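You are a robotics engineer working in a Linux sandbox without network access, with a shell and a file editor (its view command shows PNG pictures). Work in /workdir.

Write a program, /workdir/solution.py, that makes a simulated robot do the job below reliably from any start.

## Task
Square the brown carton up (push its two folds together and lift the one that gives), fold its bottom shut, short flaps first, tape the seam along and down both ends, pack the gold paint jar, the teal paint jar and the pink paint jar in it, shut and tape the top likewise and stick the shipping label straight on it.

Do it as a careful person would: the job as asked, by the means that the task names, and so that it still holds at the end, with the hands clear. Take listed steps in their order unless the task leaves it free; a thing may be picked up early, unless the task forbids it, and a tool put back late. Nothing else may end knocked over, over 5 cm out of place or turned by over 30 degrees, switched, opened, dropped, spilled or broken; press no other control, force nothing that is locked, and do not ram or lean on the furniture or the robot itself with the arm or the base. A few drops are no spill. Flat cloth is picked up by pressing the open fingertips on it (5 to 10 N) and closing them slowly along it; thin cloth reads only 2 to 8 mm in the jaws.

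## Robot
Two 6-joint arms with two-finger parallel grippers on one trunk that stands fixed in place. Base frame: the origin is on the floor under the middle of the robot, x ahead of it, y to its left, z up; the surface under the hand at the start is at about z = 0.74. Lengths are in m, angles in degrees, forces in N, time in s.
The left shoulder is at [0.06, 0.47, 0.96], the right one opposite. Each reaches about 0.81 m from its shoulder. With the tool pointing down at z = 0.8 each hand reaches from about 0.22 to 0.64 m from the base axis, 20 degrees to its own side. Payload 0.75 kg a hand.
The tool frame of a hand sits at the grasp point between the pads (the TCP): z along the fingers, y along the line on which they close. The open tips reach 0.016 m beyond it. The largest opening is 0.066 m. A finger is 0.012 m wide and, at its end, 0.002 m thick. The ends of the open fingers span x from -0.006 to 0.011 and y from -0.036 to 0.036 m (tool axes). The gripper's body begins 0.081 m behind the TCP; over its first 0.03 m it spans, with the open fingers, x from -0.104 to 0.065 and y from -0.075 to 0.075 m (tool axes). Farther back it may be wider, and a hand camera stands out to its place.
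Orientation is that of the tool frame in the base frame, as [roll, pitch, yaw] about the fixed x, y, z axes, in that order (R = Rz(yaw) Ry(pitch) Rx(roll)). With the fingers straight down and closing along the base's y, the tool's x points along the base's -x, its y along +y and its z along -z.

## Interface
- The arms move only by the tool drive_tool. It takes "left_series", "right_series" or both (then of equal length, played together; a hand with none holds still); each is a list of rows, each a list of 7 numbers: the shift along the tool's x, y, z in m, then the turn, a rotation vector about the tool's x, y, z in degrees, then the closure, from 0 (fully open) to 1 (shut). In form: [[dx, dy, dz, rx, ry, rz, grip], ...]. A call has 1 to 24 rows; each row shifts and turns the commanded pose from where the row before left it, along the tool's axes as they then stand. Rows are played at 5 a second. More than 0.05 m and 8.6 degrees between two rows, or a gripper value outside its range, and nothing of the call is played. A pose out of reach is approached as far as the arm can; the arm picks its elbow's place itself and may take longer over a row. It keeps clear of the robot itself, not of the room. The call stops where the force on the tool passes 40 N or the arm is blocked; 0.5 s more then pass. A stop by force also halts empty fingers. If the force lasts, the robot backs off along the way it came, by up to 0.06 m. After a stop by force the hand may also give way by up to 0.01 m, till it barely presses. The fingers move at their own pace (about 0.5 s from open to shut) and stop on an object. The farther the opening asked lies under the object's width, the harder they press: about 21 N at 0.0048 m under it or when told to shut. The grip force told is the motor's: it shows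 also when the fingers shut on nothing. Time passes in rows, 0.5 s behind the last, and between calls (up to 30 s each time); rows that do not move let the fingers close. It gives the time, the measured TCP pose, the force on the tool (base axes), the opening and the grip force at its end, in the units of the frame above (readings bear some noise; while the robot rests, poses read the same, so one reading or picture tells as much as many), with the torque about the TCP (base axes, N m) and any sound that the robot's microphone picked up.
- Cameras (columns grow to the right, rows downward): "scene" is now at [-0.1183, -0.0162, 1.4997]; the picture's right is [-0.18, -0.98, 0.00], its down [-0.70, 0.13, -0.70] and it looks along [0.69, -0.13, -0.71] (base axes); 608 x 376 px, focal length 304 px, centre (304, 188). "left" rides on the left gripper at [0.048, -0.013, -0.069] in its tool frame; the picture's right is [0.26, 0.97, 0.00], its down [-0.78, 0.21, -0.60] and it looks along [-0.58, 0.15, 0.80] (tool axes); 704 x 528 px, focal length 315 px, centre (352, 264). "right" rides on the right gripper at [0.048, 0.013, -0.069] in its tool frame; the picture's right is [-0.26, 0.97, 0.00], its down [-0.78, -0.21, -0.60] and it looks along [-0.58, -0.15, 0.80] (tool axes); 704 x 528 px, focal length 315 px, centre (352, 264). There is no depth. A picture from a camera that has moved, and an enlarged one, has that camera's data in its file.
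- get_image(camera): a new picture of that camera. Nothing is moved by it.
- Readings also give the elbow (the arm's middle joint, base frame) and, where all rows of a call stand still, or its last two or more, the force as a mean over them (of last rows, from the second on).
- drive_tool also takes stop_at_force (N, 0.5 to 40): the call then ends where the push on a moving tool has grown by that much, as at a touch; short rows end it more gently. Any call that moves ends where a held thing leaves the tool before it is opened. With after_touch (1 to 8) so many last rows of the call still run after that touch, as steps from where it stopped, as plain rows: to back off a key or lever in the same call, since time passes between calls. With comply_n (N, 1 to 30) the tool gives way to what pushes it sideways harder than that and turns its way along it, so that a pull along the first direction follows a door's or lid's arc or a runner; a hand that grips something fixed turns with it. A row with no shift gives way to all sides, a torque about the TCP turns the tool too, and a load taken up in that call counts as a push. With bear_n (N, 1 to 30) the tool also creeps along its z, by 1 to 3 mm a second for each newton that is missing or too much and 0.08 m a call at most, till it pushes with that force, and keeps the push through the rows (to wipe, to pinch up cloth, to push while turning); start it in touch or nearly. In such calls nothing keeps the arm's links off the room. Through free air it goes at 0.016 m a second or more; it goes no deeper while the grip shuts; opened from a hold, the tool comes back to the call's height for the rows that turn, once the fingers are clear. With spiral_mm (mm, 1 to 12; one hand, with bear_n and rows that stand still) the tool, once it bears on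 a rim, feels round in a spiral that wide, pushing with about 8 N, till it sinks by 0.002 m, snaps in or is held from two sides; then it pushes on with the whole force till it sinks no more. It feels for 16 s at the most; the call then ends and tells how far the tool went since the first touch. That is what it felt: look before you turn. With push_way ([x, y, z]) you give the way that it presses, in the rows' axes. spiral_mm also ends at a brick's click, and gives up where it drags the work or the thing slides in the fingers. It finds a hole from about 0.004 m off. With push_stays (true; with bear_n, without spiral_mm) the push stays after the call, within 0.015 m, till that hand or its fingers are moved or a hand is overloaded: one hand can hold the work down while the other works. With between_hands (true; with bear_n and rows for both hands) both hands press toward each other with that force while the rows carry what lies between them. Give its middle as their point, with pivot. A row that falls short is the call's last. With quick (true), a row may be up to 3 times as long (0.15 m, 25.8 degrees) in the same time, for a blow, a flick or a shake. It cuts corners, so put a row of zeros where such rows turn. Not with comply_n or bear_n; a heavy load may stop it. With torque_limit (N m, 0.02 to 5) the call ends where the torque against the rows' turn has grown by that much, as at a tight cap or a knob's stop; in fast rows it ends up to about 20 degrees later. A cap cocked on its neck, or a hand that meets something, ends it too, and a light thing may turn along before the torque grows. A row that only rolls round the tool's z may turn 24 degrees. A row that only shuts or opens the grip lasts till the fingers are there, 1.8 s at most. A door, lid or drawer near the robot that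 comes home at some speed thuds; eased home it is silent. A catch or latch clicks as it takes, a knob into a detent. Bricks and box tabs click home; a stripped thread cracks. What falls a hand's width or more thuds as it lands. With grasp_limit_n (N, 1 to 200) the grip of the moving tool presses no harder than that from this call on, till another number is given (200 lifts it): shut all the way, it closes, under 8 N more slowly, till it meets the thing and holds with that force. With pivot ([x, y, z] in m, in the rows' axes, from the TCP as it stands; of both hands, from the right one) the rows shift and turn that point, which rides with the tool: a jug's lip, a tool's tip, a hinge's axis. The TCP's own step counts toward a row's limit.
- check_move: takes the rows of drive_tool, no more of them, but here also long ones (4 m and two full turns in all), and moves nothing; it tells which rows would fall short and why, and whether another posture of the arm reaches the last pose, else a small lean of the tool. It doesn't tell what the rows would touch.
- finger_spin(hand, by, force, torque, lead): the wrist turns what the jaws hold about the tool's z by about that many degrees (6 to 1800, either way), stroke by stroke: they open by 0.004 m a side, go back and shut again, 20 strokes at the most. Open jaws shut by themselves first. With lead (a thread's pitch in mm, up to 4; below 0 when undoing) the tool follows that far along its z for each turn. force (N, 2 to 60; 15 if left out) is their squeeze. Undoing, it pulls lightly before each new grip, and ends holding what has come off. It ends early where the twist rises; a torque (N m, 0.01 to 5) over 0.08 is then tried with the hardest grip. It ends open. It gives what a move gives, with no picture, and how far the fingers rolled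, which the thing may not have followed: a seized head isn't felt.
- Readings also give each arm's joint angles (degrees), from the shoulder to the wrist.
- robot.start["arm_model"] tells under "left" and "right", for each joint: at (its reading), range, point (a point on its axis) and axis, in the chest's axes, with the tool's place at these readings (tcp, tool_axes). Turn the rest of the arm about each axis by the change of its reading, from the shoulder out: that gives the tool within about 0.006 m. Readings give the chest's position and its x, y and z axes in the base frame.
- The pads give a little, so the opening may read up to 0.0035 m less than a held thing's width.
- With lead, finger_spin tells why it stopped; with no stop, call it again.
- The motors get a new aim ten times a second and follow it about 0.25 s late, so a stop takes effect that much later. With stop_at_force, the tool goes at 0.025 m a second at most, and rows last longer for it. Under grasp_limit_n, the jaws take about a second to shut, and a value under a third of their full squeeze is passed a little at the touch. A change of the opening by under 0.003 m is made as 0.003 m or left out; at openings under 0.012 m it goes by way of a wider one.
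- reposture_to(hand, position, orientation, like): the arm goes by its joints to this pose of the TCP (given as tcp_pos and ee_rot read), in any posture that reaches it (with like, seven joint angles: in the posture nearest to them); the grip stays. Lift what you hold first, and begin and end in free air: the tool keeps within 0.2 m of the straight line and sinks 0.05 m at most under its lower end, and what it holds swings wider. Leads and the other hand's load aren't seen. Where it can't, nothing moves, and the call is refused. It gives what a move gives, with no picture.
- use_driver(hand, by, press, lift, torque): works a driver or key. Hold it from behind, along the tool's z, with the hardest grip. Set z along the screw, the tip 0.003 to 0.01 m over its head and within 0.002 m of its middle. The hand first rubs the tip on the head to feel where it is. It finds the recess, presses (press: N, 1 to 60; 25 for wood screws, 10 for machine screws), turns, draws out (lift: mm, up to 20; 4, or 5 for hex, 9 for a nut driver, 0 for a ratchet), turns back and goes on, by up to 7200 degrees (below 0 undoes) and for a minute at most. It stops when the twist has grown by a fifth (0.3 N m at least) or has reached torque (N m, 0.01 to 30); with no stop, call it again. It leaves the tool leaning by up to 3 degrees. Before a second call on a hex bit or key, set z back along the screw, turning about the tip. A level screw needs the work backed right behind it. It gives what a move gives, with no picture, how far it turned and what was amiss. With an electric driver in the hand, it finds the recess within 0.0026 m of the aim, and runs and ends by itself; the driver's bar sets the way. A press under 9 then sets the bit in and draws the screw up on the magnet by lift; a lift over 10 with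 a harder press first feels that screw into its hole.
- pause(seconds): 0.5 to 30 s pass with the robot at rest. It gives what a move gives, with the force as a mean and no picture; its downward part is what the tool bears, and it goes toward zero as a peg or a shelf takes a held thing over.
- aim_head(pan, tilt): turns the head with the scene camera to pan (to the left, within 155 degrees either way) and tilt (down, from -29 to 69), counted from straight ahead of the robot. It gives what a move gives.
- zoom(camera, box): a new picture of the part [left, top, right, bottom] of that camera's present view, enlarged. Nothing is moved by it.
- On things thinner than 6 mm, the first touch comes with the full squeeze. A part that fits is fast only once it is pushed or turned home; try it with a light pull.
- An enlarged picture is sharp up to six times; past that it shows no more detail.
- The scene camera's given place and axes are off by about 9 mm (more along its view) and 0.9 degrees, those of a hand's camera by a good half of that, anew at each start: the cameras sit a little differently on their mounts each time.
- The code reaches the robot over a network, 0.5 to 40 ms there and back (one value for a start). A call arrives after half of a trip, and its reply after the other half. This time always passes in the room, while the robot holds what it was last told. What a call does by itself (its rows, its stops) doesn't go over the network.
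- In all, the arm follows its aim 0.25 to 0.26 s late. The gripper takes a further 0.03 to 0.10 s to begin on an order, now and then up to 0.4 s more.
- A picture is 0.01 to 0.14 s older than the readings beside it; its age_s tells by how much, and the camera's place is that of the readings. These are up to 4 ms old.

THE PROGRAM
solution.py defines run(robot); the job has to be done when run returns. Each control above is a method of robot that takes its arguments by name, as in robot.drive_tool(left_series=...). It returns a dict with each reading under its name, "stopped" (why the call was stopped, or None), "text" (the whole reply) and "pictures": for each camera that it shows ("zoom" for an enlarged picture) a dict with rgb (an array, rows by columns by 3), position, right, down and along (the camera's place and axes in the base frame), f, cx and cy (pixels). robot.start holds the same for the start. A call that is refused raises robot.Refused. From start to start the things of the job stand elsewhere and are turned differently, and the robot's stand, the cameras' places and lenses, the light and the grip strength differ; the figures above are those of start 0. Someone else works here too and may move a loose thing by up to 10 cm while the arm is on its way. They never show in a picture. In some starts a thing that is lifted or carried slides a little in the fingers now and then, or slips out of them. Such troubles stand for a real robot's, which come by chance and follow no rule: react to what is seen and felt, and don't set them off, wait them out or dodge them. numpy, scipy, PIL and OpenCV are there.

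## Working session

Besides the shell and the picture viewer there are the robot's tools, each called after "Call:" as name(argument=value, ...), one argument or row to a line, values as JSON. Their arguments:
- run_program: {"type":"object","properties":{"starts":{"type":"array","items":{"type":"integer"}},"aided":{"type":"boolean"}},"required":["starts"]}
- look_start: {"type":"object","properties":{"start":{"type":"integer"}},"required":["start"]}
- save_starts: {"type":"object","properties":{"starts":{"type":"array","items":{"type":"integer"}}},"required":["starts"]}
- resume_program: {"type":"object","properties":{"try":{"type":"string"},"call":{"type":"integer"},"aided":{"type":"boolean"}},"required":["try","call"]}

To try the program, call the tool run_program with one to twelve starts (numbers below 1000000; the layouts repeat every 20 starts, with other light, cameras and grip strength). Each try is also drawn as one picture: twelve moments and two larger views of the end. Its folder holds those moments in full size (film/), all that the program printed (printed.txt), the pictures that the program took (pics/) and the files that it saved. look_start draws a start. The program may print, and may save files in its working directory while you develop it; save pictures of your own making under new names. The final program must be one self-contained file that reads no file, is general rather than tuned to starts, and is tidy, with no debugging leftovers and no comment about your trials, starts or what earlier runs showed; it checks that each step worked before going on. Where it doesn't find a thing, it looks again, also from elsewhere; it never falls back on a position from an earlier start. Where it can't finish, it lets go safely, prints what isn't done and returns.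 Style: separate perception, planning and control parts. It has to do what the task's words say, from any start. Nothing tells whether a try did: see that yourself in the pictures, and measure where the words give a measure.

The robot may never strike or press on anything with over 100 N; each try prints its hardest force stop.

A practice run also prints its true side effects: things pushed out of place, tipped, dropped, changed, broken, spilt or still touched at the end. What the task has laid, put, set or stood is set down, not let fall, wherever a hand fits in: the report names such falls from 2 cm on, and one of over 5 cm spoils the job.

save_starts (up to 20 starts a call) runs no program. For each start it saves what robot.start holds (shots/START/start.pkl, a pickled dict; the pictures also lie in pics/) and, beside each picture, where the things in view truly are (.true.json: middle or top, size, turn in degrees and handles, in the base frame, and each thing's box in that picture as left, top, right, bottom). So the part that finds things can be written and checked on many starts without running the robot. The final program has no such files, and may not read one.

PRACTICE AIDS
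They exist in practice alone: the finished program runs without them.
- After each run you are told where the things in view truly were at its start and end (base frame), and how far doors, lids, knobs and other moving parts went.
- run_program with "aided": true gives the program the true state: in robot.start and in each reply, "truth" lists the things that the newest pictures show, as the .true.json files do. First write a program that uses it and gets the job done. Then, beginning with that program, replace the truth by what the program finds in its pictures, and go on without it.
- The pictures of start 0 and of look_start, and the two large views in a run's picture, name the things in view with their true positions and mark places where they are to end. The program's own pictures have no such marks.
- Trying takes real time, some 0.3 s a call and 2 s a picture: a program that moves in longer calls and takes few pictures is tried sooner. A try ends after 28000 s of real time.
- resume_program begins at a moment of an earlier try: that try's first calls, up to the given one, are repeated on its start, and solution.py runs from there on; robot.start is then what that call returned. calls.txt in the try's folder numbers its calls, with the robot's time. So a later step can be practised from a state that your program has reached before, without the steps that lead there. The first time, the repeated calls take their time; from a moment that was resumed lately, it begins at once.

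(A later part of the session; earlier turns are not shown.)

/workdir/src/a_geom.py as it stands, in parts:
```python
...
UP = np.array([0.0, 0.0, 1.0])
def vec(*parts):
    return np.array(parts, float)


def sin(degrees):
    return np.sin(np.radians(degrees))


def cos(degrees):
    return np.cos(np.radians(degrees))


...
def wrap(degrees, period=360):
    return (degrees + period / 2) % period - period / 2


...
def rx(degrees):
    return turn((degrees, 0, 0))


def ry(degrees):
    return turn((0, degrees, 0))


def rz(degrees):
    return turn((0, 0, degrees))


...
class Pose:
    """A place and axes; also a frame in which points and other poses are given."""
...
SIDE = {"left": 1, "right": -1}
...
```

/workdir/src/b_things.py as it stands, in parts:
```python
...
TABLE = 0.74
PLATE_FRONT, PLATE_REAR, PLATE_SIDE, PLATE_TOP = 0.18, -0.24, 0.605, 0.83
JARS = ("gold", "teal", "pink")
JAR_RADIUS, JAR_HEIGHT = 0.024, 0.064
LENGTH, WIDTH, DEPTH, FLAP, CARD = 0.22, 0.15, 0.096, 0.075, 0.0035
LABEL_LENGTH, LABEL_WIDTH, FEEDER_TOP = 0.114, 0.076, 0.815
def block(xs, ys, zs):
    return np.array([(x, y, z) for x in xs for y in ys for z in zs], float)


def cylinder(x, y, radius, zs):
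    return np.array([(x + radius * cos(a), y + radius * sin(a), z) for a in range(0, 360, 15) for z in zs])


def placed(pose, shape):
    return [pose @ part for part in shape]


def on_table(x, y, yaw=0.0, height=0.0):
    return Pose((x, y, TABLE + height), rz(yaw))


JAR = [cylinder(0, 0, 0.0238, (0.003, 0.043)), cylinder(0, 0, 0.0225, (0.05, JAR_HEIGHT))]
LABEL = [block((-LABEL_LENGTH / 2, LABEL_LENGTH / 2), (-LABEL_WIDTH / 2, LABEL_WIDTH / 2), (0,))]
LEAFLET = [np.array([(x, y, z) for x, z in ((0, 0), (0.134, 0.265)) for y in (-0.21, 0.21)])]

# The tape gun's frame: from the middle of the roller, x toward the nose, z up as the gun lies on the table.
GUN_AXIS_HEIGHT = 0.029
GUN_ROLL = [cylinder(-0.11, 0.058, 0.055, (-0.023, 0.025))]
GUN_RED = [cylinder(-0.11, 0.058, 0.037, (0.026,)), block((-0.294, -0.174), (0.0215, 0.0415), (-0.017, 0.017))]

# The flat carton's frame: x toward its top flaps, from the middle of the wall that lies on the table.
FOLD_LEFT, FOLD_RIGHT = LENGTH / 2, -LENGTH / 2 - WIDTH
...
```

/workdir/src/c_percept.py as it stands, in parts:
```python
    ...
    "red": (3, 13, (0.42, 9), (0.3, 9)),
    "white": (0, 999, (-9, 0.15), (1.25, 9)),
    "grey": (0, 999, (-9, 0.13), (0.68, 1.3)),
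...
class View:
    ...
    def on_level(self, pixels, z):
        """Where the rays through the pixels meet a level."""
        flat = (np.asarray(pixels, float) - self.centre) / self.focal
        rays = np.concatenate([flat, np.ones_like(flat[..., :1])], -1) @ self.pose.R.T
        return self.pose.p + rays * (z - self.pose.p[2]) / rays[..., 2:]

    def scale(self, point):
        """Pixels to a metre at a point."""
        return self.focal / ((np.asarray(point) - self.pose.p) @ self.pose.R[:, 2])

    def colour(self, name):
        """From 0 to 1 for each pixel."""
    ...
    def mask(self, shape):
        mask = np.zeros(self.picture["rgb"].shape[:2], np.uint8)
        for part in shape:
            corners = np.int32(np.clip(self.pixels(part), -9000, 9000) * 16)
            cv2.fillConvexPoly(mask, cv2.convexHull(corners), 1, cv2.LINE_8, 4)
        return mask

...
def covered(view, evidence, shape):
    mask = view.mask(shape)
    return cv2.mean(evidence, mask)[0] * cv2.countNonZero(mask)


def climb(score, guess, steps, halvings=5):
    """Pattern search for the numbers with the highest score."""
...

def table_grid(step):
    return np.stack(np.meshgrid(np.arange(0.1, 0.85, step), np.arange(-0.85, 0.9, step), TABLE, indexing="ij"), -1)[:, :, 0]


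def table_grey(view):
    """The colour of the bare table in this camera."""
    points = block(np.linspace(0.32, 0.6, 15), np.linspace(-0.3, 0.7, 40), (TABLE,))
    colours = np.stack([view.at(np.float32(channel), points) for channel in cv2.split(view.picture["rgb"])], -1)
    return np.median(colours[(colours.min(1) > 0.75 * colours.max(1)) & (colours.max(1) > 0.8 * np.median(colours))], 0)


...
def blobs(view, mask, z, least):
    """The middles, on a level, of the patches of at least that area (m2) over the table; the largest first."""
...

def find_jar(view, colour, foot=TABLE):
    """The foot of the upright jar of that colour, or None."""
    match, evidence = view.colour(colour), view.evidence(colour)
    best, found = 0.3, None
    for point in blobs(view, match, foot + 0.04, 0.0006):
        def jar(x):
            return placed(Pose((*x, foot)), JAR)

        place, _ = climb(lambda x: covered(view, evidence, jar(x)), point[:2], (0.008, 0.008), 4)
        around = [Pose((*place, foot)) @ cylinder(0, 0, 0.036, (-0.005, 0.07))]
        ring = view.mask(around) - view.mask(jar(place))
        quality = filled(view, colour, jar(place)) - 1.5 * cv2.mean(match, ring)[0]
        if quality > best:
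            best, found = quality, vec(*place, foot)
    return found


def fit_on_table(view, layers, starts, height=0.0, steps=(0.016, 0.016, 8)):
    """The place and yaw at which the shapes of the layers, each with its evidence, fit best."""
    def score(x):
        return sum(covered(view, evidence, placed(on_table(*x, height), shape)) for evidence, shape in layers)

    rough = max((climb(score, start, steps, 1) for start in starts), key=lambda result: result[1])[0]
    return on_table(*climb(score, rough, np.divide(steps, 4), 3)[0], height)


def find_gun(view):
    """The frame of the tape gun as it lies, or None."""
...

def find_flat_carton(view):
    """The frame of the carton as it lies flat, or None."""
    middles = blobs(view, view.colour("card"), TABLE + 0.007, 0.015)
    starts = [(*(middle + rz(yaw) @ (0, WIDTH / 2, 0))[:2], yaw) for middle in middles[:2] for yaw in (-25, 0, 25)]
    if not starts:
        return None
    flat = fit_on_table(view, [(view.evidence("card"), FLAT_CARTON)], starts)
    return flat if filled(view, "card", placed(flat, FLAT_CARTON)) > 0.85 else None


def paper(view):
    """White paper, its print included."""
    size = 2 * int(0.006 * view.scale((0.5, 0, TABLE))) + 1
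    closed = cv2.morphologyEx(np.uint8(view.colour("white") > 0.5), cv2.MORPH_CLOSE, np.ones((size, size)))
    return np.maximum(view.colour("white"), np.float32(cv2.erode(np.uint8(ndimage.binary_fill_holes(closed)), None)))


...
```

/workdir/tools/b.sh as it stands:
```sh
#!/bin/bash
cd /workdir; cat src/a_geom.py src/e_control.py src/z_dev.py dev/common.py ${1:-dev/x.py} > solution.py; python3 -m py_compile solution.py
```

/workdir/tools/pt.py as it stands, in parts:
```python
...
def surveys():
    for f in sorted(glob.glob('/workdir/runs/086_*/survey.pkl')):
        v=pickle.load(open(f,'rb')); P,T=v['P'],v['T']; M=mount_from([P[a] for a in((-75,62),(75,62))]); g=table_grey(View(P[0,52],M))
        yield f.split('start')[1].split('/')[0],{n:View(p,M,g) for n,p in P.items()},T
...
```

```bash
cd /workdir && sed -n '/^def run/,$p' runs/080_start10/solution.py; grep -E '>>' runs/080_start10/log.txt | tail -22 | cut -c1-150; sed -n '/^def run/,$p' runs/079_start10/solution.py; sed -n '/^def run/,$p' runs/081_start10/solution.py;  grep -E '>>|RES' runs/081_start10/log.txt | cut -c1-190; sed -n '/^def run/,$p' runs/083_start10/solution.py; grep -E '>>' runs/083_start10/log.txt | cut -c1-190
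```

```text
def run(robot):
    d=Dev(robot,'/workdir/runs/079_start10/st_lying.pkl'); c=d.c; real=robot.start['text']
    K=show(d,'start'); x=K.R[:,0]; K2=Pose((.385,.02,.8),axes(UP,x=(0,np.sign(x[1]),0)))
    K2=hug(d,K,K2,centre=(0,0,.008)); park(c,'right'); d.save('upright')
    if not real: return
    pack(d,'pink',1,15,[(0,.036),(0,.053)]); pack(d,'teal',-1,15,[(0,-.036),(0,-.053)]); pack(d,'gold',-1,8,[(.045,0),(.002,0)])
    park(c,'left'); K=show(d,'packed'); U=rim_frame(K,end=1,near=-90); d.zoom(U.p,.2); d.save('packed')
    for n in ('pink','teal','gold'): j=d.spy.T[n+' paint jar']; log('   >>',n,np.round((U.inverse()@j['centre'])*1000),j['tilt'])
   >>   off [-8.  0. -8.] [ 0. -0. -1.]
   >> width 0.0452
   >> over (array([ 10.,  34., 134.]), 0.972, 1)
   >> in (array([ 13.,  32., -27.]), 0.811, 1)
   >> there (array([ 13.,  51., -52.]), 0.786, 1)
   >> down (array([ 12.,  51., -62.]), 0.776, 1)
   >> released (array([ 12.,  51., -62.]), 0.776, 0)
   >> width 0.045
   >> over (array([ -0., -48., 124.]), 0.962, 2)
   >> in (array([  6., -39., -29.]), 0.809, 2)
   >> there (array([  4., -53., -55.]), 0.783, 2)
   >> down (array([  5., -55., -62.]), 0.776, 2)
   >> released (array([  6., -55., -63.]), 0.775, 0)
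   >> width 0.045
   >> over (array([ 14., -34., 103.]), 0.941, 1)
   >> in (array([ 46., -11., -28.]), 0.81, 2)
   >> there (array([ 22.,  -7., -33.]), 0.805, 3)
   >> down (array([ 25.,  -5., -34.]), 0.804, 4)
   >> released (array([ 18.,  -2., -61.]), 0.777, 6)
   >> pink [  3.  44. -62.] 0
   >> teal [  6. -50. -63.] 0
   >> gold [ 17.  -2. -61.] 6
def run(robot):
    d=Dev(robot,'/workdir/runs/070_start10/st_topend.pkl'); c=d.c; real=robot.start['text']
    K=show(d,'start'); U=rim_frame(K,near=-45); g=gun_at(U,-.095,-.004,8,grip=Pose((0,0,0))).inverse()@c.want('right')
    def tell(n,tag): log('   >>',tag,roller_true(d,U),c.opening('right'),c.sounds[n:]); return len(c.sounds)-n
    def to(*pts,step=.005,z=None,**k):
        n=len(c.sounds); c.move(right=[gun_at(U,*p,grip=g) for p in pts],step=step,swing=3,**k)
        if z is not None: d.zoom(U@(z,0,.0),.12)
        return tell(n,np.round(pts[-1],3))
    to((-.1,.025,8),(-.12,.028,25),(-.138,.025,50),(-.135,.015,68),(-.125,-.004,68),step=.008)
    for u,z,l in ((-.105,.0,70),(-.095,.006,72),(-.085,.012,74),(-.075,.018,76),(-.068,.022,77)):
        if to((u,z,l,(l-70)*.002)): break
    to((u,z-.02,l,(l-70)*.002))
    to((-.13,.0,68),(-.15,.04,40),(-.16,.06,15),step=.01); show(d); to((-.1,.1,0),(.06,.12,-10),step=.02,z=-.1)
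    L=c.want('left'); c.move(left=[L.shifted(0,0,.03),L.shifted(0,.15,.1)]); gun_back(d); park(c,'right'); park(c,'left'); d.aim(-10,50); K=show(d,'taped'); d.save('taped')
    s=np.sign(K.R[1,0]); K2=Pose((.40,-.03,.82),rz(-80-U.yaw)@turn(-90*U.R[:,0])@K.R); log(K2.R)
    hug(d,K,K2); d.save('lying')
def run(robot):
    d=Dev(robot,'/workdir/runs/080_start10/st_packed.pkl'); c=d.c; real=robot.start['text']
    K=show(d,'start'); U=rim_frame(K,end=1,near=-90); U2=Pose((.385,-.11,U.p[2]),rz(-38))
    K=carry(d,U,U2); U=rim_frame(K,end=1,near=-45) if real else U2; d.save('carried'); jars_tell(d,U)
    K=shorts(d,U); U=rim_frame(K,end=1,near=-45) if real else U2; d.save('crimped'); jars_tell(d,U)
    park(c,'left'); park(c,'right'); fold_longs(d,U); d.save('held')
   TRUTH RES released K=[ 0.3884 -0.1108  0.79  ] u=[-0.8  0.6  0. ] w=[0. 0. 1.] res=0.0006 | C[0.433, -0.048, 0.79] yaw-37.0 tilt90 bbf=90 bw=92 ftf=1 lbf=90 lw=88 rbf=90 rtf=-1 rw=88
   >> pink [-10.  40. -62.] 0
   >> teal [  2. -50. -63.] 0
   >> gold [ 11.  -3. -62.] 0
   TRUTH RES back K=[ 0.3884 -0.1108  0.79  ] u=[-0.8  0.6  0. ] w=[0. 0. 1.] res=0.0006 | C[0.433, -0.048, 0.79] yaw-37.0 tilt90 bbf=90 bw=92 ftf=1 lbf=90 ltf=43 lw=88 rbf=90 rtf=46 rw=88
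   TRUTH RES up K=[ 0.3872 -0.1141  0.79  ] u=[-0.79  0.61  0.  ] w=[-0. -0.  1.] res=0.0005 | C[0.432, -0.052, 0.79] yaw-38.0 tilt90 bbf=90 bw=92 ftf=1 lbf=90 ltf=93 lw=88 rbf=90 rtf=93 rw=
   >> pink [-10.  40. -63.] 0
   >> teal [  2. -50. -63.] 0
   >> gold [ 11.  -3. -63.] 0
   TRUTH RES left holds K=[ 0.3917 -0.1157  0.79  ] u=[-0.79  0.61  0.  ] w=[0. 0. 1.] res=0.0005 | C[0.436, -0.053, 0.79] yaw-37.0 tilt90 bbf=90 btf=88 bw=92 fbf=90 ftf=85 lbf=90 ltf=93 lw=
def run(robot):
    d=Dev(robot,'/workdir/runs/082_start10/st_taped.pkl'); c=d.c; real=robot.start['text']
    d.aim(5,45); L=label_frame(d); G=lambda **k:label_grip(L,flip=1,x=-.04,**k)
    go(c,'left',G(back=.06,up=.05),[G()]); c.move(left=[closure(.035),G(back=.04)]); c.settle('left'); d.pic('left')
    c.move(left=G(),step=.008); label_tell(d,'in'); d.zoom(L.p,.13); c.move(left=[SHUT,SHUT]); label_tell(d,'shut'); d.zoom(L.p,.13); d.save('pinched')
    for b,u in ((.0,.008),(.01,.015),(.03,.02),(.06,.03),(.11,.05)):
        c.move(left=G().shifted(L.R@vec(-b,0,u)),step=.005); label_tell(d,(b,u))
        if b in(.01,.06): d.zoom(L.p,.15)
    d.zoom(L.p-(.1,0,-.05),.15); d.pic('left'); d.save('label')
   >> in [[0.601, 0.278, 0.815], -87.0, 0, [0.814, 0.816]] 0.035
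   >> shut [[0.601, 0.278, 0.82], -87.0, 2, [0.815, 0.826]] 0.0
   >> (0.0, 0.008) [[0.6, 0.281, 0.824], -86.0, 10, [0.815, 0.832]] 0.0
   >> (0.01, 0.015) [[0.589, 0.279, 0.827], -86.0, 14, [0.815, 0.84]] 0.0
   >> (0.03, 0.02) [[0.569, 0.278, 0.83], -86.0, 17, [0.815, 0.844]] 0.0
   >> (0.06, 0.03) [[0.538, 0.275, 0.835], -86.0, 22, [0.815, 0.854]] 0.0
   >> (0.11, 0.05) [[0.485, 0.272, 0.848], -85.0, 29, [0.821, 0.875]] 0.0
```

```bash
cd /workdir && python3 - <<'E'
s=open('src/b_things.py').read()
s=s[:s.index("# The flat carton's frame")]
s=s.replace('''LEAFLET = [np.array([(x, y, z) for x, z in ((0, 0), (0.134, 0.265)) for y in (-0.21, 0.21)])]
''','''FEEDER = [block((-0.034, 0.086), (-0.06, 0.06), (TABLE - FEEDER_TOP, 0))]
LEAFLET = [np.array([(x, y, z) for x, z in ((0, 0), (0.134, 0.265)) for y in (-0.21, 0.21)])]
LEAFLET_BULK = [block((0.134 * k / 10, 0.19), (-0.21, 0.21), (0, 0.265 * (k + 0.5) / 10)) for k in range(10)]
PLATE = [block((PLATE_REAR, PLATE_FRONT), (-PLATE_SIDE, PLATE_SIDE), (PLATE_TOP - 0.03, PLATE_TOP))]
''')
s=s.replace('''GUN_ROLL = [cylinder(-0.11, 0.058, 0.055, (-0.023, 0.025))]
GUN_RED = [cylinder(-0.11, 0.058, 0.037, (0.026,)), block((-0.294, -0.174), (0.0215, 0.0415), (-0.017, 0.017))]
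''','''GUN_ROLL = [cylinder(-0.108, 0.06, 0.054, (-0.023, 0.025))]
GUN_RED = [cylinder(-0.108, 0.06, 0.037, (0.026,)), block((-0.291, -0.166), (0.0235, 0.0435), (-0.017, 0.017))]
GUN = GUN_ROLL + GUN_RED + [cylinder(0, 0, 0.012, (-0.026, 0.026))]
''')
s+='''# How far the short and the long flaps of one end are folded in.
FLAPS_OPEN, SHORTS_IN, FLAPS_SHUT = (0, 0), (93, 0), (93, 90)
STANDING, LYING, UPSIDE_DOWN = 0, -90, -180
FLAT_SKEW = 88.0


def wall_frame(kind, side, skew):
    """The middle of a wall's inner face, y outward. Side 1 is the left short wall and the far long one."""
    if kind == "short":
        return Pose((-side * LENGTH / 2, 0, 0), rz(90 * side - skew))
    return Pose(side * WIDTH / 2 * vec(sin(skew), cos(skew), 0), rz(90 - 90 * side))


HINGE_HEIGHT = {"short": DEPTH / 2 - 0.004, "long": DEPTH / 2}


@lru_cache(maxsize=64)
def carton_panels(skew, flaps, other_flaps):
    panels = []
    for index, (kind, span) in enumerate((("short", WIDTH), ("long", LENGTH))):
        flap = block((0.0025 - span / 2, span / 2 - 0.0025), (0, CARD), (0, FLAP))
        parts = [block((-span / 2, span / 2), (0, CARD), (-DEPTH / 2, DEPTH / 2))]
        parts += [(Pose((0, 0, HINGE_HEIGHT[kind]), rx(angles[index])) @ flap) * (1, 1, end)
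                  for end, angles in ((1, flaps), (-1, other_flaps))]
        panels += [wall_frame(kind, side, skew) @ part for side in (1, -1) for part in parts]
    return np.array(panels)


@dataclass(frozen=True)
class Carton:
    """The carton, resting on the table.

    Its frame lies in its middle, with x along the seam toward the right hand and z toward the end that is worked on.
    That end is up while it stands and toward the robot while it lies. Skew is how far it is from square.
    """

    x: float
    y: float
    heading: float = 0.0
    roll: float = STANDING
    skew: float = 0.0
    flaps: tuple = FLAPS_OPEN
    other_flaps: tuple = FLAPS_OPEN

    def but(self, **changes):
        return replace(self, **changes)

    def at(self, place):
        return self.but(x=place[0], y=place[1], heading=place[2])

    def toward(self, other, share):
        return self.but(**{name: getattr(self, name) + share * (getattr(other, name) - getattr(self, name))
                           for name in ("x", "y", "heading", "roll", "skew")})

    @property
    def place(self):
        return vec(self.x, self.y, self.heading)

    @cached_property
    def pose(self):
        R = rz(self.heading) @ ry(self.roll) @ rz(-90)
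        return Pose((self.x, self.y, TABLE - (carton_panels(self.skew, self.flaps, self.other_flaps) @ R[2]).min()), R)

    @property
    def shape(self):
        return self.pose @ carton_panels(self.skew, self.flaps, self.other_flaps)

    @property
    def rim(self):
        return self.pose @ Pose((0, 0, DEPTH / 2))

    def hinge(self, kind, hand):
        """On the crease of the flap that this hand works: y outward, z along the open flap."""
        return self.pose @ wall_frame(kind, SIDE[hand], self.skew) @ Pose((0, CARD / 2, HINGE_HEIGHT[kind]))

    @property
    def floor(self):
        """While it lies: on the table under the middle of its lower wall, x away from the robot."""
        return on_table(self.x, self.y, self.heading) @ Pose((0, WIDTH / 2 * sin(self.skew), 0))

    def skewed(self, skew):
        """While it lies: with another skew and the lower wall left in its place."""
        x, y, _ = self.floor @ (0, -WIDTH / 2 * sin(skew), 0)
        return self.but(x=x, y=y, skew=skew)
'''
open('src/b_things.py','w').write(s)
s=open('src/a_geom.py').read()
if 'dataclass' not in s: s='from dataclasses import dataclass, replace\nfrom functools import cached_property, lru_cache\n\n'+s
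open('src/a_geom.py','w').write(s)

s=open('src/c_percept.py').read()
a=s.index('def find_jar('); b=s.index('def fit_on_table')
s=s[:a]+'''def find_jar(view, colour, foot=TABLE):
    """The foot of the upright jar of that colour, or None. Its label is left out, and its colour must end with it."""
    match, evidence = view.colour(colour), view.evidence(colour)
    top, around = [cylinder(0, 0, 0.023, (0.044, JAR_HEIGHT))], [cylinder(0, 0, 0.035, (-0.004, 0.072))]

    def quality(x):
        jar = Pose((*x, foot))
        inside, ring = view.mask(placed(jar, top)), view.mask(placed(jar, around)) & ~view.mask(placed(jar, JAR))
        return cv2.mean(evidence, inside)[0] - 1.5 * cv2.mean(match, ring)[0]

    fits = [climb(quality, point[:2], (0.008, 0.008), 4) for point in blobs(view, match, foot + 0.05, 0.0005)[:4]]
    place, best = max(fits, key=lambda result: result[1], default=(None, 0))
    return vec(*place, foot) if best > 0.45 else None


'''+s[b:]
a=s.index('def find_flat_carton('); b=s.index('def paper(')
s=s[:a]+'''def fit_carton(view, evidence, guess, free_skew=False, reach=0.016):
    """The carton that covers the evidence best near a guess, and its score in m2."""
    def carton(x):
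        return guess.but(x=x[0], y=x[1], heading=x[2], skew=x[3] if free_skew else guess.skew)

    count = 4 if free_skew else 3
    smooth = cv2.GaussianBlur(evidence, (0, 0), 0.0015 * view.scale(guess.pose.p))
    best, score = climb(lambda x: covered(view, smooth, carton(x).shape), (*guess.place, guess.skew)[:count],
                        (reach, reach, 6, 6)[:count], 4)
    return carton(best), score / view.scale(guess.pose.p) ** 2


def cloths(view):
    """The rough bulk of each brightly coloured thing on the table."""
    vivid = np.uint8(view.colour("vivid") * (1 - view.colour("brown")) > 0.5)
    shape = []
    for outline in cv2.findContours(vivid, cv2.RETR_EXTERNAL, cv2.CHAIN_APPROX_SIMPLE)[0]:
        points = view.on_level(cv2.convexHull(outline)[:, 0], TABLE + 0.02)
        middle = points.mean(0)
        if cv2.contourArea(outline) > 0.007 * view.scale(middle) ** 2 and 0.2 < middle[0] < 0.8:
            shape.append(points + 0.03 * UP)
    return shape


'''+s[b:]
s=s.replace('''    "white": (0''','''    "vivid": (0, 999, (0.33, 9), (0.25, 9)),
    "white": (0''')
a=s.index('def table_grid('); b=s.index('def table_grey(')
s=s[:a]+s[b:]
open('src/c_percept.py','w').write(s)
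E
cat > tools/pt1.py <<'E'
from pt import *
for k,V,T in surveys():
    t0=time.time(); o=[]
    for n in JARS:
        for v in ('jars',(0,52)):
            j=find_jar(V[v],n); o.append(None if j is None else (j-T[n+' paint jar']['centre'])[:2]*1e3)
    def err(F,t,off=(0,0,0),dy=90): return None if F is None or t is None else np.r_[((F@off)-t['centre'])[:2]*1e3,wrap(F.yaw-t['yaw']-dy)]
    m=blobs(V[0,52],V[0,52].colour('card'),TABLE,.015)[0]
    C,sc=fit_carton(V['carton'],V['carton'].evidence('card'),Carton(m[0],m[1],0,LYING,FLAT_SKEW))
    G=find_gun(V['gun']) if 'gun' in V else None
    print(k,'J',*o,'C',err(C.floor,T['brown carton']),round(sc,3),'G',err(G,T.get('red tape gun'),(-.1415,.0505,0),0),round(time.time()-t0,1),len(cloths(V[0,52])))
E
python3 tools/pt1.py
```

```text
0 J [-0.   0.6] [ 1.6 -0.1] [-1.8 -0.5] [-1.8 -1. ] [-1.3  0.2] [-2.4  1.7] C [0.1 1.3 0. ] 0.068 G [ 1.3  3.6 -0.5] 0.5 2
1 J [-1.6 -0.3] [-4.3 -1.8] [-1.1  0.1] [-2.9 -0.1] [-1.9 -0.1] [-3.1 -0.3] C [-1.2  1.4 -1.1] 0.075 G [ 1.4  3.4 -1.8] 0.6 2
2 J [-0.4 -1.1] [-1.2 -2.9] [-0.2 -1. ] [-2.9 -0.5] [-1.4  0.3] [-0.5 -1.1] C [-0.1  4.8 -0.8] 0.073 G [ 0.4  5.1 -1. ] 0.5 2
3 J [-0.3  0.1] [ 0.7 -1.3] [-0.6 -0.3] [-1.5 -0.6] [ 0.3 -0.4] [ 0.1 -1.7] C [0.7 0.4 0. ] 0.073 G None 0.8 2
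5 J [-2.2 -2.3] [-4.6 -0.9] [-0.1 -1.4] [1.6 2.1] [-1.5 -1. ] [-1.7 -1.1] C [3.3 0.7 0.6] 0.072 G [1.5 1.6 0. ] 0.5 2
6 J [-1.5  0.3] [-1.8 -0.3] [-1.5 -0.7] [-3.8 -0.5] [-1.5 -0.4] [-1.4 -1.5] C [-1.5  0.4  0.8] 0.075 G None 0.4 2
7 J [-0.8  0.2] [-2.3 -1.8] [-3.3 -1.2] [-1.   0.4] [-1.8  0. ] [-1.2 -0. ] C [ 1.4 -1.6 -0.1] 0.076 G [ 1.6  0.4 -0.8] 0.5 2
8 J [-0.6 -1.6] [-1.9 -5.8] [-1.5 -0.4] [5.1 0.3] [ 0.4 -1.7] [ 1.6 -0.5] C [   9.  -730.7    9. ] 0.0 G None 0.3 2
9 J [-1.4 -0.2] [-3.9 -1.7] [-1.1 -0.7] [0.2 1.4] [-1.3 -0.9] [-0.  -2.3] C [ 0.2  0.6 -0.1] 0.075 G None 0.4 2
```

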